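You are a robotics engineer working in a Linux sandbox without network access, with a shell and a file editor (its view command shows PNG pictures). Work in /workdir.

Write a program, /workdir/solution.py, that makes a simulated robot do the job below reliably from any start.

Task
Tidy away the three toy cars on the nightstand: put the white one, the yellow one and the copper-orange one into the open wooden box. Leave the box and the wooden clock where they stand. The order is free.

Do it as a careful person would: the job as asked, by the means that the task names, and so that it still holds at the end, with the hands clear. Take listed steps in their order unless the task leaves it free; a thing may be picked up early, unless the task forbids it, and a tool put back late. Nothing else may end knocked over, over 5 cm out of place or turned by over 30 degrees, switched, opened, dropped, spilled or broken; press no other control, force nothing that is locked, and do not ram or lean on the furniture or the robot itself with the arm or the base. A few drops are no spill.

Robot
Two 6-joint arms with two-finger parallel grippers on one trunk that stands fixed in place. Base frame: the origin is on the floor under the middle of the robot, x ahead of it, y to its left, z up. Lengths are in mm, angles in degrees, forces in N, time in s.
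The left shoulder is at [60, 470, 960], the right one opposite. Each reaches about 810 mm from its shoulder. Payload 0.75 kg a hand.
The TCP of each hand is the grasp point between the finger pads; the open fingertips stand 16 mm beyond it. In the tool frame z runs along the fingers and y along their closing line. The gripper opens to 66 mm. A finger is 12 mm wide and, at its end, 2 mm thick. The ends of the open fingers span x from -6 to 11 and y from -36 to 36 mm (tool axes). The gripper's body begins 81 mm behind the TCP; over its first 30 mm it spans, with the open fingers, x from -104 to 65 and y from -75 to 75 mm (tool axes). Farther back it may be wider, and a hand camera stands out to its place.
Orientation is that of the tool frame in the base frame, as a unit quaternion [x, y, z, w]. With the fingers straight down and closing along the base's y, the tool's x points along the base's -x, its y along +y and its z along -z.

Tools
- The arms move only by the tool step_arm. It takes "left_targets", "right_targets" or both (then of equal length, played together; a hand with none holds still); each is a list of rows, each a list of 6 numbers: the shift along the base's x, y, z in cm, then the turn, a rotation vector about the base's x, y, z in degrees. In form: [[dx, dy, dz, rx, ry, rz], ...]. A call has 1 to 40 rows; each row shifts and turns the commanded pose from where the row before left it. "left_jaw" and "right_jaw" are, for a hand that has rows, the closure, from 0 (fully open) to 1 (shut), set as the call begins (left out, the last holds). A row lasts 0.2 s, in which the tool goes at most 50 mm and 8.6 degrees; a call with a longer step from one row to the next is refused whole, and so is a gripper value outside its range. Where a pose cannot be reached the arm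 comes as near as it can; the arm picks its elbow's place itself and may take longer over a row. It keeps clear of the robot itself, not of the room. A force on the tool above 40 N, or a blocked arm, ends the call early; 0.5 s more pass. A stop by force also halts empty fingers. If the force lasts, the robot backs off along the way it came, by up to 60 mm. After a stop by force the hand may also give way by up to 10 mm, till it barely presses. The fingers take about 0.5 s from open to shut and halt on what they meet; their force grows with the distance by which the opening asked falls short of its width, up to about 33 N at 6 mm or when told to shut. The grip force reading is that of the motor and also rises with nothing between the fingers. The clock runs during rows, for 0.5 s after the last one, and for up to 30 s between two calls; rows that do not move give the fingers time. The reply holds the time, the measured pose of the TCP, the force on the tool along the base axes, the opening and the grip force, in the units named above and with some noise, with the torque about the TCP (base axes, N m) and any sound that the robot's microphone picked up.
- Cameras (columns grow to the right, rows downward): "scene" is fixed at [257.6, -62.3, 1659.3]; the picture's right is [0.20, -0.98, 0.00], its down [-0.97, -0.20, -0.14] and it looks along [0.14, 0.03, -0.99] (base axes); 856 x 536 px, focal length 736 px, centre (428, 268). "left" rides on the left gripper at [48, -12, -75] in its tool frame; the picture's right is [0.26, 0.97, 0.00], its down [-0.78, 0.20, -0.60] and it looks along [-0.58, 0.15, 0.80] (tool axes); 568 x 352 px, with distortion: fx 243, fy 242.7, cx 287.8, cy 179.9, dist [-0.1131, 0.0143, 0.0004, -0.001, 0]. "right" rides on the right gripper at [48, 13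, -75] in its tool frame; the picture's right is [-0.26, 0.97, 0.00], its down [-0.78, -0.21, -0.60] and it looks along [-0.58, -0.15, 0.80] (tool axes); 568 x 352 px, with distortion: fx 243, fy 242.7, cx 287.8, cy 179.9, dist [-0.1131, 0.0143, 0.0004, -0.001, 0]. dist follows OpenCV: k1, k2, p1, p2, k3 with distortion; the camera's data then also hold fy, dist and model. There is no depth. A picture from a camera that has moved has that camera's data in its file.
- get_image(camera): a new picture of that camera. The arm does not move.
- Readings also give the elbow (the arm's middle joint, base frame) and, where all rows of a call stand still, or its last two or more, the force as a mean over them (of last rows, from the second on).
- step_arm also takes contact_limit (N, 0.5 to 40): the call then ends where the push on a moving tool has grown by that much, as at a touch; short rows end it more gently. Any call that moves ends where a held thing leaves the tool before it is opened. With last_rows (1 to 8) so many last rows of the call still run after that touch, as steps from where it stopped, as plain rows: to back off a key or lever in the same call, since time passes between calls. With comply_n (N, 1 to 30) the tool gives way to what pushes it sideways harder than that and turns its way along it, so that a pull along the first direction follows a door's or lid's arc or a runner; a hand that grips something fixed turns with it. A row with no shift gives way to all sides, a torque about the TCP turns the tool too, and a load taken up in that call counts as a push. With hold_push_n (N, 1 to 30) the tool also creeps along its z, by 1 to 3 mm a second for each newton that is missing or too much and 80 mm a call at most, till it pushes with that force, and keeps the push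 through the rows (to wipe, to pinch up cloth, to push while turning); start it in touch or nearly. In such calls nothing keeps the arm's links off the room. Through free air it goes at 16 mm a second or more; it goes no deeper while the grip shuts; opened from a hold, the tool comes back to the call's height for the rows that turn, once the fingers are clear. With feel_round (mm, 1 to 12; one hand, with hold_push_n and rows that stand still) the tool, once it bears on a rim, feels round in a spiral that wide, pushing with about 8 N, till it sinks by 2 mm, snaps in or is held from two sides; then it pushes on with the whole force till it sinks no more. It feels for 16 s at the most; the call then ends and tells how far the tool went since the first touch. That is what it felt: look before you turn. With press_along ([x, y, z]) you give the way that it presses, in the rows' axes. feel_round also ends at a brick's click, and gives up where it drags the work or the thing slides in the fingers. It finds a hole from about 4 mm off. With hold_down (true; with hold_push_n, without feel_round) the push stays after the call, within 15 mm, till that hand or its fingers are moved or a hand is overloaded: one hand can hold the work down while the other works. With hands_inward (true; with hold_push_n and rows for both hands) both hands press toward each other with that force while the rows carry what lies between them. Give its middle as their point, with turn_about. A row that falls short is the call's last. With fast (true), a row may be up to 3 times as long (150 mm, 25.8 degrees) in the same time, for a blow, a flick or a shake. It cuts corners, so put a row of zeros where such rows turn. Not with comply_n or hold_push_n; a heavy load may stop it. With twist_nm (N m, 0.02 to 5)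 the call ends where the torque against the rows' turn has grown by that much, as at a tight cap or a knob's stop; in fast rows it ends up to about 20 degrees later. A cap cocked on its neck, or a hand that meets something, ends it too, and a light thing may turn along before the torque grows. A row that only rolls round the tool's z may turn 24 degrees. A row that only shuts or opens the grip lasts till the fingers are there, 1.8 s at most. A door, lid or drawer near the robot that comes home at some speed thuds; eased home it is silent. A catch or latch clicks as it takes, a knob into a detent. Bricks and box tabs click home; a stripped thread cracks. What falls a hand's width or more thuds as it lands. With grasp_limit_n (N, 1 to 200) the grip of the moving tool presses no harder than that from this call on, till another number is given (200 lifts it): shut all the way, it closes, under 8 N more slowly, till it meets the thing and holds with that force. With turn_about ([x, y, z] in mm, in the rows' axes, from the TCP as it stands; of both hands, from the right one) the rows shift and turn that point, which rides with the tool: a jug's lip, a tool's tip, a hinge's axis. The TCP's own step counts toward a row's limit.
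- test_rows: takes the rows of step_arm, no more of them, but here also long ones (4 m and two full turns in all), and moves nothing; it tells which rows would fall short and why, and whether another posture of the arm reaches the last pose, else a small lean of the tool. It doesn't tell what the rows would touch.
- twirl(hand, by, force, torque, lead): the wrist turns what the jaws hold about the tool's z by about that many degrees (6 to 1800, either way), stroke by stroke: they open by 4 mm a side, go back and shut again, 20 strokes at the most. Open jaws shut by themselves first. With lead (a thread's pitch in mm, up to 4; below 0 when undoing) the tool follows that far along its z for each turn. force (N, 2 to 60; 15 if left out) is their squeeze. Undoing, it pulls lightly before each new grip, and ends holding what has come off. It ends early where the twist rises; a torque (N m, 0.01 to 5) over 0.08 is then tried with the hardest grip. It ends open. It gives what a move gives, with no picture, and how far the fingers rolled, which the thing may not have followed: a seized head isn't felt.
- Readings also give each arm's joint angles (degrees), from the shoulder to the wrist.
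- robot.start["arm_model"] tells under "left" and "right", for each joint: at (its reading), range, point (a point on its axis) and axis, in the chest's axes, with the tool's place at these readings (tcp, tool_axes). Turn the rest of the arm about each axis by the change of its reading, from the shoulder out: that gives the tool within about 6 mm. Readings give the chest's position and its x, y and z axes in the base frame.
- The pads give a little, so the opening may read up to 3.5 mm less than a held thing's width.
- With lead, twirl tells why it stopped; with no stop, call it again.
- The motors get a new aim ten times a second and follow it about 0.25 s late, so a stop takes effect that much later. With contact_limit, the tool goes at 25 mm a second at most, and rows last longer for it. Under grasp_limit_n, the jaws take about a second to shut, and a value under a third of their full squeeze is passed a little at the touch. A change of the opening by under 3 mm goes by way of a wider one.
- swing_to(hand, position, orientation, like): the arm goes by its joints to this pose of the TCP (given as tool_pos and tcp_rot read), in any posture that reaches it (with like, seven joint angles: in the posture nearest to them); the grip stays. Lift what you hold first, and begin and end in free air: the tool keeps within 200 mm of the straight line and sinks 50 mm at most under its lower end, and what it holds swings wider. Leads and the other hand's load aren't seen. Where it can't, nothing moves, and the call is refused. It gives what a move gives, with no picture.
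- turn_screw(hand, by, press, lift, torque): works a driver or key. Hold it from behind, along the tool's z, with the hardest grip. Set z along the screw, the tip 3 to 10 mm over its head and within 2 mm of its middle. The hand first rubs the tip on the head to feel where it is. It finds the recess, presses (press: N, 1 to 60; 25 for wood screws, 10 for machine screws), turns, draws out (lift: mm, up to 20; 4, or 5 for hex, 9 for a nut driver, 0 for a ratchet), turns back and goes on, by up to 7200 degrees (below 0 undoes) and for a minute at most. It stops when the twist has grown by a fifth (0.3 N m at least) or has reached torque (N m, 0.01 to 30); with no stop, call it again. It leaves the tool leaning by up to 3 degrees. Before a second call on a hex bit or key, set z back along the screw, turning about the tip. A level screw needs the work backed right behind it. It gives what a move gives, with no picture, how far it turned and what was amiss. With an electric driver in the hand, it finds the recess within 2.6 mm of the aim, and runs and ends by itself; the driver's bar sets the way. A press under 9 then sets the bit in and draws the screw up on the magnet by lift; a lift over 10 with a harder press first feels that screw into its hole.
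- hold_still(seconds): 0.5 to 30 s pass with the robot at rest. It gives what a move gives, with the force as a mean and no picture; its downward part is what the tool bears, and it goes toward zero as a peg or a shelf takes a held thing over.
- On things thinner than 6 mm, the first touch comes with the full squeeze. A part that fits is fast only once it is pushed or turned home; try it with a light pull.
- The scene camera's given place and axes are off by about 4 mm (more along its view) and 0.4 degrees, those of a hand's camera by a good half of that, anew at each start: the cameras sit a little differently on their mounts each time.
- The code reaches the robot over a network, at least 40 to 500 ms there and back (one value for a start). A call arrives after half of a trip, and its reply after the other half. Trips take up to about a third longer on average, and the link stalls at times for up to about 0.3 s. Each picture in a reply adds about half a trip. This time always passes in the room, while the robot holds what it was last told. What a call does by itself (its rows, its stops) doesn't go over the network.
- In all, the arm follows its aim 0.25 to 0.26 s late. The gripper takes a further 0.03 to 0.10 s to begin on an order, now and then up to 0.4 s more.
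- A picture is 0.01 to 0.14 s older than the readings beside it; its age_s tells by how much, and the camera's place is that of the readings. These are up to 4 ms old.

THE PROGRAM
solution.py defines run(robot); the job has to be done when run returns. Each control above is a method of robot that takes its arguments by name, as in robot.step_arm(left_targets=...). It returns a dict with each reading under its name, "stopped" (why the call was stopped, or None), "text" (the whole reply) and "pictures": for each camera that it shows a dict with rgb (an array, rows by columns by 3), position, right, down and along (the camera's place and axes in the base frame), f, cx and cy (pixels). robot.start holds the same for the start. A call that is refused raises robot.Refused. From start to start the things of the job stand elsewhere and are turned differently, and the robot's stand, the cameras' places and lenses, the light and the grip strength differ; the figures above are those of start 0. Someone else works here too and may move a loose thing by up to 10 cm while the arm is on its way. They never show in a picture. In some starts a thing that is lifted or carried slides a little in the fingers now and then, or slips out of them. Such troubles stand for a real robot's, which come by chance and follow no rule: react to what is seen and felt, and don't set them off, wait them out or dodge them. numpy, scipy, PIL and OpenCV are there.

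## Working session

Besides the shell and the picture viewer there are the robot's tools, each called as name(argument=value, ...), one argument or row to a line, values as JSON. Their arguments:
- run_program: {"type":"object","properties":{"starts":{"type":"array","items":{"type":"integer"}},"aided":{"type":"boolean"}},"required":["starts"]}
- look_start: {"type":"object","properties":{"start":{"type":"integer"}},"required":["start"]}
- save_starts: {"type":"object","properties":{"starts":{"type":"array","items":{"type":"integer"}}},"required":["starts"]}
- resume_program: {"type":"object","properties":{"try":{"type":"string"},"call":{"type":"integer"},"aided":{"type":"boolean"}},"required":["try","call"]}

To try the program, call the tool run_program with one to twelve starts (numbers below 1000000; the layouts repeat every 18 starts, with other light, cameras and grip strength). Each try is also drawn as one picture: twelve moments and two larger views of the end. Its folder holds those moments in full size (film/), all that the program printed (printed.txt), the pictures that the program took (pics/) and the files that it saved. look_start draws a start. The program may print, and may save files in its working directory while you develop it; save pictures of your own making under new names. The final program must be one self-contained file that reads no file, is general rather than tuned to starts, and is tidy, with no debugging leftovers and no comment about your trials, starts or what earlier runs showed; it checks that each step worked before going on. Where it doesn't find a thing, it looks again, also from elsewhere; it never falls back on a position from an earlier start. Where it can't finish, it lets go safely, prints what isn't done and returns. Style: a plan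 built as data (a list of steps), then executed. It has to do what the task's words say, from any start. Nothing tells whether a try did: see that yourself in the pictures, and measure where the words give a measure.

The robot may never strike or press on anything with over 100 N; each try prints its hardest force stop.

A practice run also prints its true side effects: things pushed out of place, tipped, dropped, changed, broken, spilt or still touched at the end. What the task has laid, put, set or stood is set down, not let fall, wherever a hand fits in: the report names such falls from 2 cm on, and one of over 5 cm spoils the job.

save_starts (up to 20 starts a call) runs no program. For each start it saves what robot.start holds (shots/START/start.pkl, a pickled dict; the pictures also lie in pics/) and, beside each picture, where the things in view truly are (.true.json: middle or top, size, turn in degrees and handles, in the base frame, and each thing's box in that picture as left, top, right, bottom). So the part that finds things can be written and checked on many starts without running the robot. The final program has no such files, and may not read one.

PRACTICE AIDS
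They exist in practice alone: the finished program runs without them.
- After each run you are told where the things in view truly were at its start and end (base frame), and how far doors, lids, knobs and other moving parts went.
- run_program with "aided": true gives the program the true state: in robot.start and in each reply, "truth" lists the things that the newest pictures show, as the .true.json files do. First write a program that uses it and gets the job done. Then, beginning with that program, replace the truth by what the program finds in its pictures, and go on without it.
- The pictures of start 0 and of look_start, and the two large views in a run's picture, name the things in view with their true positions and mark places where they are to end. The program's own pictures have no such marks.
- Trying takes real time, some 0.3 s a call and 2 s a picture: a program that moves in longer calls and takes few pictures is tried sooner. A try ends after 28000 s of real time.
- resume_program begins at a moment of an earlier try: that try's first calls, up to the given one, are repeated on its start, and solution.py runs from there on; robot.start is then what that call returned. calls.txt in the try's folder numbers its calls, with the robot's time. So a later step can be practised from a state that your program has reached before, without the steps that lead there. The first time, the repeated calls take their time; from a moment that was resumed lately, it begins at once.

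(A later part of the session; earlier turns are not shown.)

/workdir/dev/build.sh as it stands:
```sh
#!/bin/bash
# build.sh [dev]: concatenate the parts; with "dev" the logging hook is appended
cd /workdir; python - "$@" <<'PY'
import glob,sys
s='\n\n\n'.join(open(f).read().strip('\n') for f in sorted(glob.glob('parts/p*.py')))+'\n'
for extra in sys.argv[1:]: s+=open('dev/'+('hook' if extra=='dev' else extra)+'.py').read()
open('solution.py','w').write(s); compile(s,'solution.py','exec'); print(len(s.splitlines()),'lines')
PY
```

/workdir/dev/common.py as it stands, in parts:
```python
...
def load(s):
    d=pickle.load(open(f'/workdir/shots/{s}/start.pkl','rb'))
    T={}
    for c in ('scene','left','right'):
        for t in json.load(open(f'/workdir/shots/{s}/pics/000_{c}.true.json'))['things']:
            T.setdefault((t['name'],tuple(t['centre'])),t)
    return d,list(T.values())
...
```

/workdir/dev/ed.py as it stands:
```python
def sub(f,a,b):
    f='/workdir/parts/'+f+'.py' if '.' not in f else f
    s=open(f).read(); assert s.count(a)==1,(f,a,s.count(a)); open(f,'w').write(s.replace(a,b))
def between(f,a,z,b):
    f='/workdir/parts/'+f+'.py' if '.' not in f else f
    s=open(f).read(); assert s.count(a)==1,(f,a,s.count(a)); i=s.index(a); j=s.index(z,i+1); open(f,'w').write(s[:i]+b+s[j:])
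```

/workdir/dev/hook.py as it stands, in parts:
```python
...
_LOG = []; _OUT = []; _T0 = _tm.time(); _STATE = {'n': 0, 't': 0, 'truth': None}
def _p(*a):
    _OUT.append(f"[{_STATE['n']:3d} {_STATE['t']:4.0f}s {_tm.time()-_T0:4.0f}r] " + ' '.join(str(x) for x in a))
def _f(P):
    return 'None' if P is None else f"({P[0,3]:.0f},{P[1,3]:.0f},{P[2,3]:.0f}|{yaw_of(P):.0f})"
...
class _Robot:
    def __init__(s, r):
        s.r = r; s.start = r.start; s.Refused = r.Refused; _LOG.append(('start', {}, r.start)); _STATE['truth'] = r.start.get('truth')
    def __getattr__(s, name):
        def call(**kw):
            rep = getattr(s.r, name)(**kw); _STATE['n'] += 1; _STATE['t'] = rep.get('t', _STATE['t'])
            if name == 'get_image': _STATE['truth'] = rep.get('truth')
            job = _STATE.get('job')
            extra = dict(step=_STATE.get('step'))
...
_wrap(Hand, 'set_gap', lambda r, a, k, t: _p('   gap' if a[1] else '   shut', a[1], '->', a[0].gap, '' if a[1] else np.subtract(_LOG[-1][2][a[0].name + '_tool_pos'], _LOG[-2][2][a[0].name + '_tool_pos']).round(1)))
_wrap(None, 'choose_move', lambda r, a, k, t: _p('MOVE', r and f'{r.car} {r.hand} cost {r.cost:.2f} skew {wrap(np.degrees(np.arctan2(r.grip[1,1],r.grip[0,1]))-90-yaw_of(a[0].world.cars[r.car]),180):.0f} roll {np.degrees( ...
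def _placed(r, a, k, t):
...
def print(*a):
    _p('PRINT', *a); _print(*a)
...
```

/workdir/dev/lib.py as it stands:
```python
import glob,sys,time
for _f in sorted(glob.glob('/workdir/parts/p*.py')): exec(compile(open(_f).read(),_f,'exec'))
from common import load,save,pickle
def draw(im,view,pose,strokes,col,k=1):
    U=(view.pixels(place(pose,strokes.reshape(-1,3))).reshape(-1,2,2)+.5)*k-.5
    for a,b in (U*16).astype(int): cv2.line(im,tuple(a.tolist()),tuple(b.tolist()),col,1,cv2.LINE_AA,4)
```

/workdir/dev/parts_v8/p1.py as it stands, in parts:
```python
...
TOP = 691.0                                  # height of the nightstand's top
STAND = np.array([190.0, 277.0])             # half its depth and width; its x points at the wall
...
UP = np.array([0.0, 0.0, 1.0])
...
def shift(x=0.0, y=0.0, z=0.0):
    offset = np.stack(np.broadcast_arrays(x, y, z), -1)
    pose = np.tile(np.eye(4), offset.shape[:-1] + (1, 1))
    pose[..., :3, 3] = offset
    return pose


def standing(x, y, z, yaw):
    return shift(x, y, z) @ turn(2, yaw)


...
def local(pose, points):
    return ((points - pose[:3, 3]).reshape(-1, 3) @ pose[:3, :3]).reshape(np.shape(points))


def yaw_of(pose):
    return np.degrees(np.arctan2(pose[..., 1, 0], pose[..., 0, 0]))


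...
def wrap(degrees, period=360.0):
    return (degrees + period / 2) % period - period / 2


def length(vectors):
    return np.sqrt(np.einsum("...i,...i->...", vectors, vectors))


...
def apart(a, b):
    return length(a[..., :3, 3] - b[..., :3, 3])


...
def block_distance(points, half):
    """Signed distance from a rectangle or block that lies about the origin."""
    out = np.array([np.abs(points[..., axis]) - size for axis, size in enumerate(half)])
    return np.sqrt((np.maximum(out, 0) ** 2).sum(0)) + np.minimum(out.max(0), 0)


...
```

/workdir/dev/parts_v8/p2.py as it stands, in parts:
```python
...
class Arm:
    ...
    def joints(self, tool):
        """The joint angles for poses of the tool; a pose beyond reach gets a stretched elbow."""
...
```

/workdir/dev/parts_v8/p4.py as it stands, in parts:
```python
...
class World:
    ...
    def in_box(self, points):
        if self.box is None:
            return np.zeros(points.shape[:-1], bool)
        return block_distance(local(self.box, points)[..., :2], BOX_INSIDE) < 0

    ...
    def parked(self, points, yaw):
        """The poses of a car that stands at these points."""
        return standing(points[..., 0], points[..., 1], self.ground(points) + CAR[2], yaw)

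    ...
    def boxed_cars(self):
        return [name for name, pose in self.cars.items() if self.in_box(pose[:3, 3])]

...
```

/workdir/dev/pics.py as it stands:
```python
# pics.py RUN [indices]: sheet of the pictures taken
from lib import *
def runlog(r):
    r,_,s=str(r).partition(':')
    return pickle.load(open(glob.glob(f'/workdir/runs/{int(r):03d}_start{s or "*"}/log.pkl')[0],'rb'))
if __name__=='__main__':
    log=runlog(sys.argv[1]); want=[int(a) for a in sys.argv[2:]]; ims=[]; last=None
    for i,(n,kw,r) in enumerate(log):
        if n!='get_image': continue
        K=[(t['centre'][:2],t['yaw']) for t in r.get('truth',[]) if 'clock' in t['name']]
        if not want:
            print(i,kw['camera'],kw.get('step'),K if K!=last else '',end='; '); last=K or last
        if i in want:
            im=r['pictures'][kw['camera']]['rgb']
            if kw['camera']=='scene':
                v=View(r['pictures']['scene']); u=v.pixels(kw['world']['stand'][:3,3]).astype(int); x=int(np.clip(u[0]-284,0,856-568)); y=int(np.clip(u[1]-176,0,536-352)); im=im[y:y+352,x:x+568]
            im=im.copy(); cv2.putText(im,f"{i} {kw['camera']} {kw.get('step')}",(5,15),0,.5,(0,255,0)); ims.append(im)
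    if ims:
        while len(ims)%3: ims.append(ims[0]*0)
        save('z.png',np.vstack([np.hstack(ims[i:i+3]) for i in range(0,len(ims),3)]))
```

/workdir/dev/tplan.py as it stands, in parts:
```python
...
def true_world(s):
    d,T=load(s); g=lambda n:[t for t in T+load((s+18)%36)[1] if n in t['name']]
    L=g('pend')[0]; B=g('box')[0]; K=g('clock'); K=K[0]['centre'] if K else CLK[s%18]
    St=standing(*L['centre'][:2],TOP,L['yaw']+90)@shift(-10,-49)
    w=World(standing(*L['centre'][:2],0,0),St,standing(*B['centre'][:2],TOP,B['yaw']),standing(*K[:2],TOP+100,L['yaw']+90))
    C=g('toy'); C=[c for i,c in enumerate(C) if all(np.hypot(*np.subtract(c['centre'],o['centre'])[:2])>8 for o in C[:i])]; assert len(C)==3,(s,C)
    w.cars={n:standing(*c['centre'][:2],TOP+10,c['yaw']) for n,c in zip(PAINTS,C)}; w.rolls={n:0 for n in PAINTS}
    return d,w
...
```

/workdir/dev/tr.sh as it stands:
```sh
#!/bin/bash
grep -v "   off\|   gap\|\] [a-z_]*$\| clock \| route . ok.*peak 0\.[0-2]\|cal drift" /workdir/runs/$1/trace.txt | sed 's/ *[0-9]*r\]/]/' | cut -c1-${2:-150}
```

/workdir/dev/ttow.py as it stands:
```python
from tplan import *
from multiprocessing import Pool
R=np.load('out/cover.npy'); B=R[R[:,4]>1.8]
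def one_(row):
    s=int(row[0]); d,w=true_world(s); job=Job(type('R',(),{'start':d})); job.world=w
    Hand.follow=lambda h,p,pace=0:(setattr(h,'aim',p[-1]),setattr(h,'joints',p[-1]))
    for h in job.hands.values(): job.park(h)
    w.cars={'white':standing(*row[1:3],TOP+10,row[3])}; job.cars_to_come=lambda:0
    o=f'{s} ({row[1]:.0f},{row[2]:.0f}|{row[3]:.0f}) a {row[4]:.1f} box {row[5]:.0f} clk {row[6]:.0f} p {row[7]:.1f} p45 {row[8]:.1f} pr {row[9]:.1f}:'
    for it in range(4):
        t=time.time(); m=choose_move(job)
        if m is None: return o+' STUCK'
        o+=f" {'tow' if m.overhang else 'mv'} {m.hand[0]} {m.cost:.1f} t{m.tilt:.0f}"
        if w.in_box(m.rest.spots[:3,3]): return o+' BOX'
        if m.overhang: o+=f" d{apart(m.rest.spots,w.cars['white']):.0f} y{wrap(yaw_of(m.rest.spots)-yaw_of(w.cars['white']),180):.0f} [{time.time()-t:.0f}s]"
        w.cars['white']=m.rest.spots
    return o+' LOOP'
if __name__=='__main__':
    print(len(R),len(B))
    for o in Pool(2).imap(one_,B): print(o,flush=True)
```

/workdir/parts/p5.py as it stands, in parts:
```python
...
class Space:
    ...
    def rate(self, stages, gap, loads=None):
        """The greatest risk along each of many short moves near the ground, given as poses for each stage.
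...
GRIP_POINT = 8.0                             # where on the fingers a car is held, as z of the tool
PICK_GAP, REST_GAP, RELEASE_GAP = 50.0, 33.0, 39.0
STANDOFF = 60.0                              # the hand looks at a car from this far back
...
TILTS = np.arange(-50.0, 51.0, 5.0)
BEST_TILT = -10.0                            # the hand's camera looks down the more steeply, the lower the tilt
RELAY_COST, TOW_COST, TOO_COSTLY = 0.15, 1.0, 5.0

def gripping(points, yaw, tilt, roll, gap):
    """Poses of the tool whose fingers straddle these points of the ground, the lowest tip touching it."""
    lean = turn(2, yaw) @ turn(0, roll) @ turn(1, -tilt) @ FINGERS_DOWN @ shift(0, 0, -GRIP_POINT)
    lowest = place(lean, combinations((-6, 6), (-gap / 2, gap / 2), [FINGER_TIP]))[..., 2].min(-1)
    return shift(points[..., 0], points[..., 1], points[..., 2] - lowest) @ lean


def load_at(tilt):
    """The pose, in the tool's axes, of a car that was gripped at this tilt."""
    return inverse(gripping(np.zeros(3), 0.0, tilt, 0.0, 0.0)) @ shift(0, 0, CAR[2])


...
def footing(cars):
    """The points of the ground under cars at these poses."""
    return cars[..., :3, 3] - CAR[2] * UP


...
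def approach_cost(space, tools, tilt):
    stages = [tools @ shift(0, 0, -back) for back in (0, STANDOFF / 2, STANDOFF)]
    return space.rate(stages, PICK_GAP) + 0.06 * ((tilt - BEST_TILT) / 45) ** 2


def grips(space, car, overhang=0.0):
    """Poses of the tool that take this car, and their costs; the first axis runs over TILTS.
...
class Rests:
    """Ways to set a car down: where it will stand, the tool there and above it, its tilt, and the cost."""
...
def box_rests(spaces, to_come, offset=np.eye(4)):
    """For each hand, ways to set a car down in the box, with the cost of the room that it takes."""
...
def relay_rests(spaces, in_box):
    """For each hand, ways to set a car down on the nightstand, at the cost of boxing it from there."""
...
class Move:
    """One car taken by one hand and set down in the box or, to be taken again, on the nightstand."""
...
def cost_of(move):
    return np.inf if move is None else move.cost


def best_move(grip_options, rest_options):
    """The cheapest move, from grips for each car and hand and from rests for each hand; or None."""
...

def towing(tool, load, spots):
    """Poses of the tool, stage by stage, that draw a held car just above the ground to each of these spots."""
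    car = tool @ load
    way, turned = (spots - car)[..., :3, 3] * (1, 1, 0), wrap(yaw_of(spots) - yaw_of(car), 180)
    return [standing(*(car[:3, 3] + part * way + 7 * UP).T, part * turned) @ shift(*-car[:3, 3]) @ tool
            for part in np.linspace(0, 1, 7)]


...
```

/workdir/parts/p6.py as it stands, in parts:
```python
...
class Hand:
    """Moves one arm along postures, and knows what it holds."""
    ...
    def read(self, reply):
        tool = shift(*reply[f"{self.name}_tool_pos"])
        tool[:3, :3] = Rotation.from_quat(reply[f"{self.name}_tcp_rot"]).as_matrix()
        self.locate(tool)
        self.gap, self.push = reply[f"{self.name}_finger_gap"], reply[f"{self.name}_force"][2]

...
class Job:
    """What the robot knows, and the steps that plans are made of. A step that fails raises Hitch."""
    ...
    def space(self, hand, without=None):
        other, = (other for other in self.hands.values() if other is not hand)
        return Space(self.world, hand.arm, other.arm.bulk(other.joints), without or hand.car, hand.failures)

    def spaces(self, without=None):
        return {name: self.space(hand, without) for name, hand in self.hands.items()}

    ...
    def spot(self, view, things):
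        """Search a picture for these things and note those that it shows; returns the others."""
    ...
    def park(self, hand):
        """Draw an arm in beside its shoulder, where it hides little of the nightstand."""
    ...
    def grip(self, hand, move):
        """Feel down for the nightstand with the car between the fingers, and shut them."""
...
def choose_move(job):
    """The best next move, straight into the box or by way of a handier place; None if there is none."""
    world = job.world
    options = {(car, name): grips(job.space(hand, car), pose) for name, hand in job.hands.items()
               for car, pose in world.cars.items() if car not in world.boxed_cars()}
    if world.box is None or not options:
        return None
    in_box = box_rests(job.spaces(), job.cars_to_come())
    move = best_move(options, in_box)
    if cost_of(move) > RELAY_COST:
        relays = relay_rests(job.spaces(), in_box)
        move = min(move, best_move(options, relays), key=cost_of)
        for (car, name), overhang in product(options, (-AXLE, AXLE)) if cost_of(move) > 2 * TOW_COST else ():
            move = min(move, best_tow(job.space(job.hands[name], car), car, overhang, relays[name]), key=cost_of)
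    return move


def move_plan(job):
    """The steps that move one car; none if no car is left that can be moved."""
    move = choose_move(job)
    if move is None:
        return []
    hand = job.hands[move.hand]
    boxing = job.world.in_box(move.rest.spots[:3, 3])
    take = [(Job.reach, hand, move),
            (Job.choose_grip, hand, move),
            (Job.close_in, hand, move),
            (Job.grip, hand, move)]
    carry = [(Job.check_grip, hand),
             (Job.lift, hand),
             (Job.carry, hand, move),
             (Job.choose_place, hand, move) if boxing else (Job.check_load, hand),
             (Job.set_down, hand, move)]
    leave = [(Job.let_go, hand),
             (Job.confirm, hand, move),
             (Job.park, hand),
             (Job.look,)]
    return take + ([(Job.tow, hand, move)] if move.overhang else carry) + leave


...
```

```bash
cd /workdir/dev && export OMP_NUM_THREADS=1 OPENBLAS_NUM_THREADS=1; cat > ttow3.py <<'E'
from tplan import *
for s,x,y,yaw in [(15,606,28,-13),(6,614,-36,44),(10,391,-324,4),(15,553,-4,-62)]:
    d,w=true_world(s); job=Job(type('R',(),{'start':d})); job.world=w
    Hand.follow=lambda h,p,pace=0:(setattr(h,'aim',p[-1]),setattr(h,'joints',p[-1]))
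    for h in job.hands.values(): job.park(h)
    pose=standing(x,y,TOP+10,yaw); w.cars={'white':pose}
    print(s,x,y,yaw,'box',w.box[:2,3],yaw_of(w.box))
    rel=relay_rests(job.spaces(),box_rests(job.spaces(),0))
    for n,h in job.hands.items():
        for o in (-27,27):
            sp=job.space(h,'white'); tools,costs=grips(sp,pose,o); best=np.unravel_index(costs.argmin(),costs.shape)
            if not np.isfinite(costs[best]): continue
            rests=rel[n]; rests=rests[apart(rests.spots,pose)<170]; tilt=TILTS[best[0]]; load=load_at(tilt)@shift(o)
            st=towing(tools[best],load,rests.spots); L=np.broadcast_to(load,st[0].shape)
            print('  ',n,o,'cost',costs[best].round(2),'tilt',tilt,'rests',len(rests.costs),'q',h.arm.joints(tools[best]).round(),[int(np.isfinite(sp.rate([k],REST_GAP,L)).sum()) for k in st+[st[-1]@shift(0,0,-60)]], np.isfinite(sp.rate(st,REST_GAP,L)).sum())
E
python ttow3.py
```

```text
15 606 28 -13 box [425. -86.] 112.0
   left -27 cost 0.7 tilt -35.0 rests 0 q [-41.  66.  55.   6.  23. 155.] [0, 0, 0, 0, 0, 0, 0, 0] 0
   left 27 cost 0.7 tilt 35.0 rests 0 q [-40.  66.  55.  -4.  23. -12.] [0, 0, 0, 0, 0, 0, 0, 0] 0
6 614 -36 44 box [ 418. -136.] 104.0
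   right -27 cost 1.09 tilt -35.0 rests 46 q [  38.   66.   54.   -3.   24. -167.] [46, 5, 2, 1, 2, 13, 27, 36] 0
10 391 -324 4 box [ 344. -190.] 0.0
   right -27 cost 2.07 tilt -5.0 rests 1624 q [ 21.  39. 108.   6.  37.  42.] [0, 584, 979, 1128, 1321, 1365, 1314, 1206] 0
   right 27 cost 1.12 tilt 20.0 rests 1624 q [  16.   45.   96.   14.   56. -153.] [0, 1175, 1098, 985, 1028, 1138, 1170, 1064] 0
15 553 -4 -62 box [425. -86.] 112.0
   left -27 cost 2.03 tilt -45.0 rests 154 q [-34.  67.  59. -61.  33. -84.] [154, 0, 0, 0, 14, 112, 112, 75] 0
   left 27 cost 1.81 tilt 50.0 rests 154 q [-33.  67.  61. -73.  34. 109.] [154, 0, 0, 0, 0, 98, 85, 85] 0
```

```bash
cd /workdir/dev && export OMP_NUM_THREADS=1 OPENBLAS_NUM_THREADS=1; python - <<'E'
from ed import *
s=open('/workdir/parts/p5.py').read(); s=s[:s.index('def towing(')]+'''def towing(tools, loads, spots):
    """Poses of the tool, stage by stage, that draw a held car just above the ground to a spot."""
    cars = tools @ loads
    way, turned = (spots - cars)[..., :3, 3] * (1, 1, 0), wrap(yaw_of(spots) - yaw_of(cars), 180)
    about_car = shift(*-cars[..., :3, 3].T) @ tools
    return [standing(*(cars[..., :3, 3] + part * way + 7 * UP).T, part * turned) @ about_car
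            for part in np.linspace(0, 1, 7)]


def best_tow(space, car, overhang):
    """The cheapest way to pinch a car at one end and tow it to where its middle can be gripped; or None."""
    world, random = space.world, np.random.default_rng(0)
    tools, costs = grips(space, world.cars[car], overhang)
    chosen = np.unravel_index(random.choice(np.argsort(costs, None)[:40], 8000), costs.shape)
    tools, costs, tilts = tools[chosen], costs[chosen], TILTS[chosen[0]]
    loads = load_at(tilts) @ shift(overhang)
    x, y, turned = random.uniform(-1, 1, (3, len(tools))) * [[90], [90], [50]]
    spots = world.parked((shift(x, y) @ tools @ loads)[:, :3, 3], yaw_of(tools @ loads) + turned)
    stages = towing(tools, loads, spots)
    hovers = stages[-1] @ shift(0, 0, -STANDOFF)
    costs += TOW_COST + space.rate([*stages, hovers], REST_GAP, loads) + 0.1 * (turned / 50) ** 2
    costs += approach_cost(space, gripping(footing(spots), yaw_of(spots), tilts, 0.0, PICK_GAP), tilts)
    costs += 0.002 * length(spots[:, :3, 3] - space.arm.shoulder) - 1.2
    costs += np.exp(block_distance(local(world.stand, spots[:, :3, 3]), STAND) / 10 + 3)
    best = costs.argmin()
    rest = Rests(spots, stages[-1], hovers, tilts, costs)[best]
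    return Move(rest.costs, car, space.arm.name, rest.tilts, tools[best], rest, overhang) if rest.costs < TOO_COSTLY else None
'''
open('/workdir/parts/p5.py','w').write(s)
between('p6','''    move = best_move(options, in_box)''','''def move_plan''','''    move = best_move(options, in_box)
    if cost_of(move) > RELAY_COST:
        move = min(move, best_move(options, relay_rests(job.spaces(), in_box)), key=cost_of)
    if cost_of(move) > TOW_COST:
        move = min(move, *[best_tow(job.space(job.hands[name], car), car, overhang)
                           for car, name in options for overhang in (-CAR_END, CAR_END)], key=cost_of)
    return move


''')
sub('p5',"RELAY_COST, TOW_COST, TOO_COSTLY = 0.15, 1.0, 5.0","RELAY_COST, TOW_COST, TOO_COSTLY = 0.15, 1.5, 5.0")
sub('p5',"PICK_GAP, REST_GAP","CAR_END = 27.0                               # a car that is towed is pinched this far from its middle\nPICK_GAP, REST_GAP")
E
sed -i 's/>1.8\]/>2.2]/' ttow.py; time python ttow.py
```

```text
1080 57
0 (593,-177|87) a 2.9 box 26 clk 93 p 1.9 p45 0.7 pr 0.3: mv r 3.0 t20 BOX
0 (466,-35|1) a 2.5 box 13 clk 268 p 0.1 p45 0.1 pr 0.0: mv l 2.7 t-30 mv r 0.0 t-10 BOX
1 (595,-17|-19) a inf box 169 clk 286 p 0.1 p45 0.1 pr 0.2: tow r 4.2 t45 d54 y25 [7s] mv r 0.3 t40 BOX
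1 (420,-58|-30) a 2.5 box 14 clk 278 p 0.0 p45 0.0 pr 0.0: tow r 2.1 t-30 d40 y-8 [11s] mv r 0.1 t-20 BOX
2 (325,-103|27) a 2.4 box 9 clk 262 p 0.3 p45 0.1 pr 0.0: mv l 2.7 t-40 mv r 0.0 t-10 BOX
2 (514,-49|11) a 2.4 box 14 clk 241 p 0.2 p45 0.2 pr 0.0: mv l 2.6 t45 mv r 0.0 t-10 BOX
2 (458,-55|36) a 2.6 box 10 clk 236 p 0.0 p45 0.0 pr 0.0: mv r 2.6 t-10 BOX
3 (431,-62|-9) a 2.4 box 16 clk 238 p 0.4 p45 0.2 pr 0.0: mv l 2.7 t-35 mv r 0.0 t-10 BOX
4 (570,11|45) a inf box 117 clk 313 p 0.1 p45 0.0 pr 0.0: tow r 2.3 t45 d70 y-21 [8s] mv r 0.2 t40 BOX
6 (672,-198|84) a inf box 116 clk 5 p 2.0 p45 1.3 pr 0.6: STUCK
6 (618,23|-53) a inf box 111 clk 226 p 0.0 p45 0.0 pr 0.2: tow l 2.5 t40 d76 y-22 [7s] mv l 0.3 t-30 mv r 0.0 t-10 BOX
6 (614,-36|44) a inf box 64 clk 173 p 0.6 p45 0.6 pr 0.8: STUCK
6 (612,37|-37) a inf box 109 clk 244 p 0.0 p45 0.0 pr 0.0: tow l 1.9 t35 d83 y9 [9s] mv l 0.2 t-30 mv r 0.0 t-10 BOX
6 (633,-181|-53) a 3.0 box 59 clk 22 p 0.3 p45 0.3 pr 0.5: mv r 3.1 t30 BOX
7 (591,-239|38) a inf box 2 clk 12 p inf p45 inf pr 1.9: STUCK
8 (609,40|25) a inf box 102 clk 270 p 0.0 p45 0.0 pr 0.1: tow l 4.2 t40 d72 y-36 [7s] mv l 0.3 t-30 mv r 0.1 t-10 BOX
8 (560,-48|-10) a inf box 15 clk 190 p inf p45 2.3 pr 2.1: STUCK
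8 (591,-8|6) a inf box 60 clk 235 p inf p45 1.9 pr 0.2: STUCK
8 (572,-58|-24) a inf box 26 clk 173 p inf p45 inf pr 1.8: STUCK
8 (561,-21|-60) a inf box 52 clk 200 p 0.0 p45 0.0 pr 0.0: tow l 1.9 t-35 d68 y-12 [8s] mv l 0.3 t-25 mv r 0.1 t-10 BOX
8 (573,-1|-4) a inf box 51 clk 240 p 0.0 p45 0.0 pr 0.0: tow l 2.1 t40 d87 y8 [8s] mv l 0.3 t-25 mv r 0.1 t-10 BOX
8 (557,-53|-17) a inf box 12 clk 182 p inf p45 1.5 pr 1.9: STUCK
8 (611,-25|-36) a inf box 79 clk 200 p inf p45 inf pr inf: STUCK
8 (596,16|14) a inf box 77 clk 253 p 0.0 p45 0.1 pr 0.1: tow l 3.4 t45 d77 y-31 [7s] mv l 0.3 t-30 mv r 0.1 t-10 BOX
8 (555,-296|-75) a 2.3 box 66 clk 9 p 0.6 p45 0.6 pr 0.2: mv r 2.4 t30 BOX
9 (676,92|66) a inf box 115 clk 5 p inf p45 inf pr inf: STUCK
9 (602,139|35) a inf box 22 clk 24 p inf p45 inf pr 0.4: STUCK
9 (633,44|-55) a inf box 96 clk 88 p 0.8 p45 1.2 pr 0.7: STUCK
9 (555,22|82) a 3.6 box 90 clk 142 p 0.0 p45 0.0 pr 0.0: tow r 2.4 t45 d43 y-13 [8s] mv r 0.5 t40 mv l 0.1 t-25 BOX
9 (625,32|16) a inf box 122 clk 84 p inf p45 inf pr inf: STUCK
9 (641,118|78) a inf box 71 clk 12 p inf p45 inf pr inf: STUCK
9 (604,101|64) a inf box 47 clk 49 p 2.0 p45 0.9 pr 0.4: STUCK
9 (587,18|-26) a inf box 106 clk 133 p 0.0 p45 0.1 pr 0.1: tow l 2.1 t-35 d62 y21 [7s] mv l 0.2 t-30 BOX
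9 (614,145|43) a inf box 28 clk 14 p inf p45 inf pr 0.4: STUCK
9 (584,14|6) a inf box 125 clk 127 p 0.1 p45 0.1 pr 0.1: tow l 2.5 t45 d83 y-6 [6s] mv l 0.1 t-30 BOX
9 (611,35|-18) a inf box 97 clk 101 p 0.1 p45 0.2 pr 0.2: tow l 2.5 t40 d83 y9 [6s] mv l 0.2 t-30 BOX
9 (658,76|51) a inf box 110 clk 30 p inf p45 inf pr inf: STUCK
10 (391,-324|4) a inf box 7 clk 112 p 0.3 p45 0.1 pr 0.1: STUCK
10 (432,-296|77) a inf box 3 clk 94 p 0.0 p45 0.0 pr 0.0: tow r 2.6 t-30 d88 y-5 [10s] mv r 0.0 t-5 BOX
11 (567,28|35) a inf box 168 clk 303 p 0.0 p45 0.0 pr 0.0: tow r 2.0 t45 d106 y-28 [7s] mv r 0.2 t35 BOX
12 (578,-0|-16) a inf box 27 clk 235 p 0.1 p45 0.1 pr 0.0: tow l 2.6 t35 d52 y-37 [8s] mv l 0.3 t-30 BOX
12 (491,10|9) a 4.0 box 4 clk 266 p 0.0 p45 0.0 pr 0.0: tow l 3.7 t-15 d35 y-29 [8s] mv l 0.3 t-25 BOX
12 (611,20|40) a inf box 32 clk 245 p inf p45 inf pr inf: STUCK
13 (561,-386|-89) a inf box 187 clk 10 p 0.2 p45 0.1 pr 0.2: tow r 3.7 t25 d86 y-8 [9s] mv r 0.1 t-25 BOX
13 (568,-403|-71) a 3.0 box 200 clk 4 p 0.2 p45 0.2 pr 0.3: mv r 3.1 t35 BOX
14 (576,27|31) a inf box 195 clk 339 p 0.0 p45 0.0 pr 0.0: tow r 2.5 t45 d71 y-25 [8s] mv r 0.3 t40 BOX
14 (599,-35|4) a inf box 187 clk 289 p 0.1 p45 0.1 pr 0.1: tow r 2.2 t45 d73 y-5 [9s] mv r 0.2 t40 BOX
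15 (575,15|18) a inf box 28 clk 241 p 0.1 p45 0.1 pr 0.0: STUCK
15 (585,-141|-14) a 2.4 box 8 clk 84 p 0.5 p45 0.5 pr 0.6: mv r 2.5 t-35 BOX
15 (606,28|-13) a inf box 61 clk 253 p 0.0 p45 0.0 pr 0.0: tow l 2.8 t35 d36 y-37 [8s] mv l 0.3 t-35 BOX
15 (609,-36|5) a inf box 39 clk 195 p inf p45 inf pr inf: STUCK
15 (545,1|-45) a inf box 4 clk 214 p inf p45 2.0 pr 0.2: STUCK
15 (553,-4|-62) a inf box 19 clk 207 p 0.7 p45 0.3 pr 0.0: tow l 4.4 t50 d47 y-10 [8s] mv l 0.3 t-35 BOX
15 (546,26|-3) a 2.8 box 4 clk 257 p 0.0 p45 0.0 pr 0.0: mv l 3.0 t-20 BOX
15 (578,-10|-34) a inf box 27 clk 205 p 0.5 p45 0.5 pr 0.1: STUCK
16 (582,-25|12) a 3.0 box 64 clk 261 p 0.7 p45 0.9 pr 0.4: mv r 3.1 t35 BOX
17 (555,-281|20) a inf box 92 clk 3 p 1.2 p45 1.2 pr 0.6: STUCK
real	6m22.112s
user	12m10.813s
sys	0m11.707s
```

```bash
cd /workdir/dev && ls; ./tr.sh 017_start82 | tail -32; tail -5 ../runs/017_start82/calls.txt | cut -c1-200; python - <<'E'
from pics import *
log=runlog('17:82')
for n,kw,r in [log[0],log[1],log[3],log[-1]]: print(n,list(r.keys()),list(r.get('pictures',{})))
E
```

```text
a1.py
a2.py
a3.py
a4.py
a5.py
a6.py
build.sh
cal.py
carfit.py
cols.py
common.py
ed.py
exp.sh
exp2.py
exp_close.py
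exphead.py
feas.py
fing.py
hook.py
kin.py
lag.py
lampfit.py
lampfit2.py
lib.py
m0.png
m1.png
m2.png
o.py
out
parts_v1
parts_v2
parts_v3
parts_v5
parts_v6
parts_v7
parts_v8
pics.py
sheet.py
sol_v4.py
summ.py
t1.py
t2.py
t3.py
t4.py
tbox.py
tbox2.py
tbox3.py
tbox4.py
tcalls.py
tcars.py
tclock.py
tcover.py
tfaint.py
tflip.py
tgaps.py
tgrip.py
tgrip2.py
tload.py
tnear.py
toff.py
tplan.py
tr.sh
troll.py
tscene.py
tside.py
tslide.py
tslipgap.py
ttow.py
ttow2.py
ttow3.py
z.png
[111  283s]  cars r0 y (481,-285,701|37) err(2,-1|1) 0.85;
[111  283s]  sighted (483,-284,698|37) err(4,-0|1) in tool [-1.2 -1.7 33.5]
[111  283s] grip gripz 707.0 restz 715.6 tilt 5->5 cost 0.03
[123  295s]    touch True z 711.9 3.9/7 1.1/6 1.6/10 0.2/17 -0.2/-5 -0.1/-7 0.1/-7 0.1/-8 -0.7/-10
[124  297s]    shut 0.0 -> 27.0 [0.1 0.2 0.5]
[128  306s]   load 0.66 moved [ 1.4 -1.  -5.2] yaw 1 pitch 5 err(2,-2|1)
[128  306s]  sighted box {'loose': True} (345,-191,689|-0) err(1,-1|-0) rim 0.21 n 93 moved [-1. -2. -2.] tilt [0.7 0.1]
[128  306s]  sighted box {'loose': False} (345,-190,691|0) err(1,-0|0) rim 0.16 n 93 moved [-0. -1.  0.] tilt [0. 0.]
[129  317s] set_down gripz 707.0 restz 715.9 tilt 5->5 cost 0.06
[141  329s]    touch True z 724.9 3.3/6 1.6/7 3.8/6 2.1/9 0.8/11 0.1/15 -0.2/-6 -0.1/-8 0.1/-9 -1.8/-10
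[145  336s]  cars r0 y (346,-182,709|17) err(1,-1|1) 0.81;
[145  336s]  sighted (348,-181,705|16) err(3,-0|-0) in tool [14.8 -9.  93.8]
[145  336s]   PLACED wanted [-3.  8.] error [4.3 1.2] yaw -1
[148  344s]  box (346,-189,691|0) err(2,1|0) 0.35
[148  344s]  cars r0 w (339,-121,709|-173) err(3,-1|-0) 0.78; y (346,-180,709|16) err(1,1|0) 0.70; c (539,-15,701|1) err(-0,-1|-1) 0.53;
[148  344s]  cars r90 c (509,-19,701|93) err(-30,-5|-89) 0.30;
[148  344s]  cars r180 c (536,-15,701|-180) err(-3,-1|-2) 0.54;
[148  344s]  cars r270 c (509,-20,701|-91) err(-30,-6|87) 0.28;
[148  344s] MOVE copper right cost 0.38 skew 10 roll 0 tilt 40->33 grip (534,-16,707|-169) rest (366,-240,709|-63) BOX
[153  372s]  cars r0 c (563,-15,701|2) err(-50,-3|0) 0.38;
[153  372s]  cars r90 c (551,-11,701|169) err(-62,1|-13) 0.34;
[153  372s]  cars r180 c (595,-14,701|-178) err(-18,-2|-0) 0.37;
[153  372s]  cars r270 c (550,-20,701|-164) err(-63,-8|14) 0.34;
[153  372s]   FAINT 0.32
[153  372s] PRINT Trouble: the copper car is not where it should be
[159  392s]  box (346,-189,691|0) err(2,1|0) 0.35
[159  392s]  cars r0 w (339,-120,709|-173) err(3,-0|-0) 0.78; y (346,-180,709|16) err(1,1|0) 0.70; c (612,-13,701|2) err(-1,-1|0) 0.49;
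[159  392s]  cars r90 c (610,-28,701|-20) err(-3,-16|-22) 0.28;
[159  392s]  cars r180 c (610,-14,701|-178) err(-3,-2|0) 0.45;
[159  392s]  cars r270 c (618,-25,701|-145) err(5,-13|33) 0.27;
[159  392s] MOVE None
[159  392s] PRINT Not done. Cars not seen in the box: copper.
155 380.5 s step_arm
156 385.5 s step_arm
157 388.7 s step_arm
158 391.7 s step_arm
159 391.8 s get_image
start ['stopped', 'text', 't', 'left_tool_pos', 'left_tcp_rot', 'left_force', 'left_wrist_torque', 'left_finger_gap', 'left_grip_force', 'left_joint angles', 'left_elbow', 'right_tool_pos', 'right_tcp_rot', 'right_force', 'right_wrist_torque', 'right_finger_gap', 'right_grip_force', 'right_joint angles', 'right_elbow', 'chest position', 'chest axes', 'truth', 'pictures', 'arm_model'] ['scene', 'right', 'left']
get_image ['stopped', 'text', 'taken', 'truth', 'pictures'] ['scene']
step_arm ['stopped', 'text', 't', 'left_tool_pos', 'left_tcp_rot', 'left_force', 'left_wrist_torque', 'left_finger_gap', 'left_grip_force', 'left_joint angles', 'left_elbow', 'right_tool_pos', 'right_tcp_rot', 'right_force', 'right_wrist_torque', 'right_finger_gap', 'right_grip_force', 'right_joint angles', 'right_elbow', "left joints allow a turn about the tool's z of", 'chest position', 'chest axes', 'truth', 'pictures'] []
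get_image ['stopped', 'text', 'taken', 'truth', 'pictures'] ['scene']
```

```bash
cd /workdir/dev && export OMP_NUM_THREADS=1 OPENBLAS_NUM_THREADS=1; python - <<'E'
from ed import *
between('p5','def best_tow(','    return Move(rest.costs','''def best_tow(space, car, overhang):
    """The cheapest way to pinch a car at one end and tow it nearer, to where its middle can be gripped."""
    world, random = space.world, np.random.default_rng(0)
    tools, costs = grips(space, world.cars[car], overhang)
    chosen = np.unravel_index(random.choice(np.argsort(costs, None)[:40], 8000), costs.shape)
    tools, costs, tilts = tools[chosen], costs[chosen], TILTS[chosen[0]]
    loads = load_at(tilts) @ shift(overhang)
    x, y, turned = random.uniform(-1, 1, (3, len(tools))) * [[90], [90], [50]]
    spots = world.parked((shift(x, y) @ tools @ loads)[:, :3, 3], yaw_of(tools @ loads) + turned)
    stages = towing(tools, loads, spots)
    hovers = stages[-1] @ shift(0, 0, -STANDOFF)
    costs += space.rate([*stages, hovers], REST_GAP, loads) + 0.1 * (turned / 50) ** 2
    costs += approach_cost(space, gripping(footing(spots), yaw_of(spots), tilts, 0.0, PICK_GAP), tilts)
    costs += TOW_COST + 0.002 * (length(spots[:, :3, 3] - space.arm.shoulder) - 700)
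    costs += np.exp(3 + block_distance(local(world.stand, spots[:, :3, 3]), STAND) / 10)
    best = costs.argmin()
    rest = Rests(spots, stages[-1], hovers, tilts, costs)[best]
''')
s=open('/workdir/parts/p5.py').read(); s=s[:s.index('    return Move(rest.costs')]+"    return Move(costs[best], car, space.arm.name, tilts[best], tools[best], rest, overhang)\n"; open('/workdir/parts/p5.py','w').write(s)
between('p6','''    move = best_move(options, in_box)''','''def move_plan''','''    move = best_move(options, in_box)
    if cost_of(move) > RELAY_COST:
        move = min(move, best_move(options, relay_rests(job.spaces(), in_box)), key=cost_of)
    if cost_of(move) > TOW_COST:
        move = min(move, *[best_tow(job.space(job.hands[name], car), car, overhang)
                           for car, name in options for overhang in (-CAR_END, CAR_END)], key=cost_of)
    return move if cost_of(move) < TOO_COSTLY else None


''')
sub('p5',"RELAY_COST, TOW_COST, TOO_COSTLY = 0.15, 1.5, 5.0","RELAY_COST, TOW_COST, TOO_COSTLY = 0.15, 1.7, 5.0")
sub('hook.py',"""        s.r = r; s.start = r.start; s.Refused = r.Refused; _LOG.append(('start', {}, r.start));""","""        s.r = r; s.start = r.start; s.Refused = r.Refused
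        if len(r.start.get('pictures', {})) < 3 or 'arm_model' not in r.start:
            old = _pk.load(open('/workdir/runs/017_start82/log.pkl', 'rb'))[0][2]
            s.start = dict(r.hold_still(seconds=0.5), arm_model=r.start.get('arm_model', old['arm_model']))
            s.start['pictures'] = {c: r.get_image(camera=c)['pictures'][c] for c in ('left', 'right', 'scene')}
        _LOG.append(('start', {}, s.start));""")
sub('hook.py',"""{"BOX" if a[0].world.in_box(r.rest.spots[:3,3]) else "relay"}""","""{"BOX" if a[0].world.in_box(r.rest.spots[:3,3]) else "TOW" if r.overhang else "relay"}""")
E
./build.sh dev
```

```text
1836 lines
```

resume_program(
  try="017_start82",
  call=158,
  aided=true,
)

```text
start 82: the program ran to its end; ended at 590 s after 67 calls; force stops 0; side effects: none; picture: runs/018_start82/film.png
truly, at the start (base frame, mm): toy car middle [329.0, 24.0, 703.0], turned -108.0 degrees; wooden box middle [344.0, -190.0, 724.0], turned 0.0 degrees; toy car middle [457.0, 41.0, 703.0], turned -38.0 degrees; toy car middle [479.0, -284.0, 703.0], turned 36.0 degrees; cage pendant middle [470.0, -130.0, 1248.0], turned -90.0 degrees; wooden clock middle [570.0, -372.0, 791.0], turned -90.0 degrees; rear wheel middle [462.0, -296.0, 697.0], turned to 0.0 degrees (shut 0.0, open 360.0); rear wheel middle [335.0, 44.0, 697.0], turned to 0.0 degrees (shut 0.0, open 360.0); front wheel middle [323.0, 4.0, 697.0], turned to 0.0 degrees (shut 0.0, open 360.0); front wheel middle [496.0, -272.0, 697.0], turned to 0.0 degrees (shut 0.0, open 360.0); rear wheel middle [440.0, 54.0, 697.0], turned to -0.0 degrees (shut 0.0, open 360.0); front wheel middle [474.0, 28.0, 697.0], turned to -0.0 degrees (shut 0.0, open 360.0)
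truly, at the end (base frame, mm): toy car middle [336.0, -119.0, 711.0], turned -172.0 degrees; wooden box middle [344.0, -190.0, 724.0], turned 0.0 degrees; toy car middle [356.0, -247.0, 711.0], turned -68.0 degrees; toy car middle [345.0, -182.0, 711.0], turned 16.0 degrees; wooden clock middle [570.0, -372.0, 791.0], turned -90.0 degrees; front wheel middle [364.0, -266.0, 705.0], turned to 1461.5 degrees (shut 0.0, open 360.0); rear wheel middle [348.0, -227.0, 705.0], turned to 981.7 degrees (shut 0.0, open 360.0); rear wheel middle [325.0, -187.0, 705.0], turned to 52.5 degrees (shut 0.0, open 360.0); front wheel middle [365.0, -176.0, 705.0], turned to 47.0 degrees (shut 0.0, open 360.0); front wheel middle [315.0, -122.0, 705.0], turned to 16.9 degrees (shut 0.0, open 360.0); rear wheel middle [357.0, -116.0, 705.0], turned to -5.3 degrees (shut 0.0, open 360.0); cage pendant middle [470.0, -130.0, 1248.0], turned -90.0 degrees
truly, parts that move: rear wheel turns from 0 (shut) to 360 (open) degrees: 0 at the start, 0 to 0 on the way, 0 at the end; rear wheel turns from 0 (shut) to 360 (open) degrees: 0 at the start, 0 to 0 on the way, 0 at the end; front wheel turns from 0 (shut) to 360 (open) degrees: 0 at the start, 0 to 0 on the way, 0 at the end; front wheel turns from 0 (shut) to 360 (open) degrees: 0 at the start, 0 to 0 on the way, 0 at the end; rear wheel turns from 0 (shut) to 360 (open) degrees: -0 at the start, -0 to -0 on the way, -0 at the end; front wheel turns from 0 (shut) to 360 (open) degrees: -0 at the start, -0 to -0 on the way, -0 at the end; rear wheel turns from 0 (shut) to 360 (open) degrees: 0 at the start, 0 to 52.5 on the way, 52.5 at the end; front wheel turns from 0 (shut) to 360 (open) degrees: 0 at the start, 0 to 47 on the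 way, 47 at the end
All three cars are in the box.
```

```bash
cd /workdir/dev && ./tr.sh 018_start82 190 | grep -v "cars r[1-9]"; python tgaps.py 18:82
```

```text
[  1    0s]  room (469,-128,-0|16) err(-1,2|-74) stand (466,-182,691|-0) 0.25
[  2    0s]  room (469,-128,-0|16) err(-1,2|-74) stand (466,-179,691|-0) 0.26
[  3    0s]  box (346,-189,691|0) err(2,1|0) 0.35
[  3    0s]  cars r0 w (339,-119,709|-172) err(3,-0|-0) 0.79; y (346,-181,709|16) err(1,1|0) 0.70; c (582,-56,701|-21) err(-1,-1|0) 0.45;
[  9  431s]  cars r0 c (575,-69,701|-22) err(-8,-14|-1) 0.45;
[ 11  451s] MOVE copper right cost 0.78 skew 15 roll 5 tilt 40->35 grip (570,-69,709|169) rest (364,-239,709|-61) BOX
[ 12  457s]  route r ok L15 B16 K102 C32 o81 J11 peak 0.32 to [531. -68. 755.]
[ 18  474s]  cars r0 c (578,-63,701|-22) err(-5,-8|-1) 0.71;
[ 18  474s]  sighted (581,-63,699|-21) err(-2,-8|-0) in tool [-1.4  6.4 73.8]
[ 18  474s]  route r ok L16 B16 K163 C8 o91 J5 peak 0.32 to [558. -64. 725.]
[ 20  478s]  cars r0 c (579,-63,701|-21) err(-4,-8|-0) 0.62;
[ 20  478s]  sighted (583,-64,699|-22) err(0,-9|-1) in tool [ 0.1 -0.3 35. ]
[ 20  478s] grip gripz 708.8 restz 717.3 tilt 45->35 cost 0.18
[ 31  494s]    touch True z 712.7 5.8/9 1.8/8 2.7/10 -0.1/13 -0.1/-4 -0.2/-4 -0.1/-9 0.0/-9 -0.2/-11
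[ 32  496s]    shut 0.0 -> 27.2 [0.3 0.2 1.4]
[ 37  508s]   load 0.78 moved [ 4.2  0.5 -9.4] yaw -0 pitch -0 err(-3,-5|2)
[ 37  508s]  sighted box {'loose': True} (336,-194,689|-0) err(-8,-4|-0) rim 0.17 n 92 moved [-10.  -4.  -2.] tilt [ 2.7 -0.3]
[ 37  508s]  sighted box {'loose': False} (346,-190,691|0) err(2,-0|0) rim 0.16 n 92 moved [ 0. -1.  0.] tilt [0. 0.]
[ 38  517s] set_down gripz 708.8 restz 715.9 tilt 45->29 cost 0.15
[ 50  528s]    touch True z 727.3 2.5/6 2.6/6 3.8/6 2.3/8 2.5/8 3.1/8 1.4/10 0.5/18 -0.5/-3 -0.2/-6
[ 56  543s]  box (346,-189,691|0) err(2,1|0) 0.36
[ 56  543s]  cars r0 w (339,-119,709|-172) err(3,-0|0) 0.79; y (346,-181,709|16) err(1,1|0) 0.71; c (358,-245,709|-68) err(2,2|0) 0.45;
[ 61  572s]  cars r0 c (366,-259,709|-66) err(10,-12|2) 0.52;
[ 63  590s] MOVE None
[ 63  590s] PRINT All three cars are in the box.
18:82 32 r gap 27.2 -> 26.9 F 22.0 tilt -45 car moved (array([2., 0., 1.]), 9.0) tilt after lift 1
```

```bash
cd /workdir/dev && cat > forcetow.py <<'E'

_towed = set(); _cm = choose_move; _gr = grips
def grips(space, car, overhang=0.0):
    tools, costs = _gr(space, car, overhang)
    if overhang and len(_towed) != 2: costs = costs + 0.6 * (np.abs(TILTS) < 35)[:, None]
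    return tools, costs
def choose_move(job):
    cars = [c for c in job.world.cars if c not in _towed and c not in job.world.boxed_cars()]
    if not cars: return None
    m = min([best_tow(job.space(h, c), c, o) for c in cars[:1] for h in job.hands.values() for o in (-CAR_END, CAR_END)], key=cost_of)
    _towed.add(m.car)
    _p('TOW', m.car, m.hand, f'{m.cost:.2f} over {m.overhang} tilt {m.tilt} skew {wrap(np.degrees(np.arctan2(m.grip[1,1],m.grip[0,1]))-90-yaw_of(job.world.cars[m.car]),180):.0f} roll {np.degrees(np.arcsin(m.grip[2,1])):.0f}', _f(job.world.cars[m.car]), '->', _f(m.rest.spots))
    return m
E
./build.sh dev forcetow
```

```text
1849 lines
```

run_program(
  starts=[90,91],
  aided=true,
)

```text
start 90: the program ran to its end; ended at 311 s after 128 calls; force stops 0; side effects: none; picture: runs/019_start90/film.png
truly, at the start (base frame, mm): toy car middle [396.0, 11.0, 703.0], turned -129.0 degrees; wooden box middle [441.0, -136.0, 724.0], turned 80.0 degrees; toy car middle [485.0, 61.0, 703.0], turned 144.0 degrees; toy car middle [486.0, -292.0, 703.0], turned -104.0 degrees; cage pendant middle [520.0, -130.0, 1248.0], turned -90.0 degrees; rear wheel middle [409.0, 27.0, 697.0], turned to 0.0 degrees (shut 0.0, open 360.0); front wheel middle [383.0, -5.0, 697.0], turned to 0.0 degrees (shut 0.0, open 360.0); front wheel middle [468.0, 73.0, 697.0], turned to -0.0 degrees (shut 0.0, open 360.0); rear wheel middle [502.0, 49.0, 697.0], turned to -0.0 degrees (shut 0.0, open 360.0); rear wheel middle [491.0, -272.0, 697.0], turned to 0.0 degrees (shut 0.0, open 360.0); front wheel middle [481.0, -313.0, 697.0], turned to 0.0 degrees (shut 0.0, open 360.0)
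truly, at the end (base frame, mm): toy car middle [406.0, 33.0, 703.0], turned -113.0 degrees; wooden box middle [441.0, -136.0, 724.0], turned 80.0 degrees; toy car middle [471.0, 37.0, 703.0], turned 140.0 degrees; toy car middle [407.0, -348.0, 703.0], turned -105.0 degrees; front wheel middle [402.0, -369.0, 697.0], turned to 10.8 degrees (shut 0.0, open 360.0); rear wheel middle [412.0, -328.0, 697.0], turned to 523.3 degrees (shut 0.0, open 360.0); wooden clock middle [603.0, -372.0, 791.0], turned -90.0 degrees; rear wheel middle [414.0, 53.0, 697.0], turned to -28.9 degrees (shut 0.0, open 360.0)
truly, parts that move: rear wheel turns from 0 (shut) to 360 (open) degrees: 0 at the start, 0 to 0 on the way, 0 at the end; front wheel turns from 0 (shut) to 360 (open) degrees: 0 at the start, 0 to 0 on the way, 0 at the end; front wheel turns from 0 (shut) to 360 (open) degrees: -0 at the start, -0 to -0 on the way, -0 at the end; rear wheel turns from 0 (shut) to 360 (open) degrees: -0 at the start, -0 to -0 on the way, -0 at the end; rear wheel turns from 0 (shut) to 360 (open) degrees: 0 at the start, 0 to 0 on the way, 0 at the end; front wheel turns from 0 (shut) to 360 (open) degrees: 0 at the start, 0 to 0 on the way, 0 at the end; rear wheel turns from 0 (shut) to 360 (open) degrees: 0 at the start, 0 to 0 on the way, 0 at the end; top nightstand drawer slides from 0 (shut) to 250 (open) mm: -0 at the start, -0 to -0 on the way, -0 at the end
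Not done. Cars not seen in the box: white, yellow, copper.

start 91: the program ran to its end; ended at 237 s after 89 calls; force stops 0; side effects: none; picture: runs/019_start91/film.png
truly, at the start (base frame, mm): toy car middle [353.0, -10.0, 703.0], turned -10.0 degrees; wooden box middle [370.0, -206.0, 724.0], turned 19.0 degrees; toy car middle [444.0, 5.0, 703.0], turned -77.0 degrees; toy car middle [337.0, -470.0, 703.0], turned 93.0 degrees; rear wheel middle [332.0, -6.0, 697.0], turned to 0.0 degrees (shut 0.0, open 360.0); front wheel middle [374.0, -14.0, 697.0], turned to 0.0 degrees (shut 0.0, open 360.0); cage pendant middle [470.0, -180.0, 1248.0], turned -90.0 degrees; rear wheel middle [439.0, 25.0, 697.0], turned to -0.0 degrees (shut 0.0, open 360.0); front wheel middle [449.0, -16.0, 697.0], turned to -0.0 degrees (shut 0.0, open 360.0); wooden clock middle [616.0, -393.0, 791.0], turned -90.0 degrees; front wheel middle [336.0, -449.0, 697.0], turned to 0.0 degrees (shut 0.0, open 360.0); rear wheel middle [338.0, -491.0, 697.0], turned to 0.0 degrees (shut 0.0, open 360.0)
truly, at the end (base frame, mm): toy car middle [310.0, 0.0, 703.0], turned -9.0 degrees; wooden box middle [370.0, -206.0, 724.0], turned 19.0 degrees; toy car middle [397.0, -22.0, 703.0], turned -62.0 degrees; toy car middle [329.0, -415.0, 703.0], turned 93.0 degrees; rear wheel middle [330.0, -436.0, 697.0], turned to -33.4 degrees (shut 0.0, open 360.0); front wheel middle [328.0, -394.0, 697.0], turned to -21.9 degrees (shut 0.0, open 360.0); wooden clock middle [616.0, -393.0, 791.0], turned -90.0 degrees; moose cushion middle [340.0, 557.0, 562.0]
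truly, parts that move: rear wheel turns from 0 (shut) to 360 (open) degrees: 0 at the start, 0 to 0 on the way, 0 at the end; front wheel turns from 0 (shut) to 360 (open) degrees: 0 at the start, 0 to 0 on the way, 0 at the end; rear wheel turns from 0 (shut) to 360 (open) degrees: -0 at the start, -0 to -0 on the way, -0 at the end; front wheel turns from 0 (shut) to 360 (open) degrees: -0 at the start, -0 to -0 on the way, -0 at the end; front wheel turns from 0 (shut) to 360 (open) degrees: 0 at the start, 0 to 0 on the way, 0 at the end; rear wheel turns from 0 (shut) to 360 (open) degrees: 0 at the start, 0 to 0 on the way, 0 at the end; front wheel turns from 0 (shut) to 360 (open) degrees: 0 at the start, -21.9 to 0 on the way, -21.9 at the end; rear wheel turns from 0 (shut) to 360 (open) degrees: 0 at the start, -33.4 to 0 on the way, -33.4 at the end
Trouble: the white car is not where it should be
Not done. Cars not seen in the box: white, yellow, copper.
```

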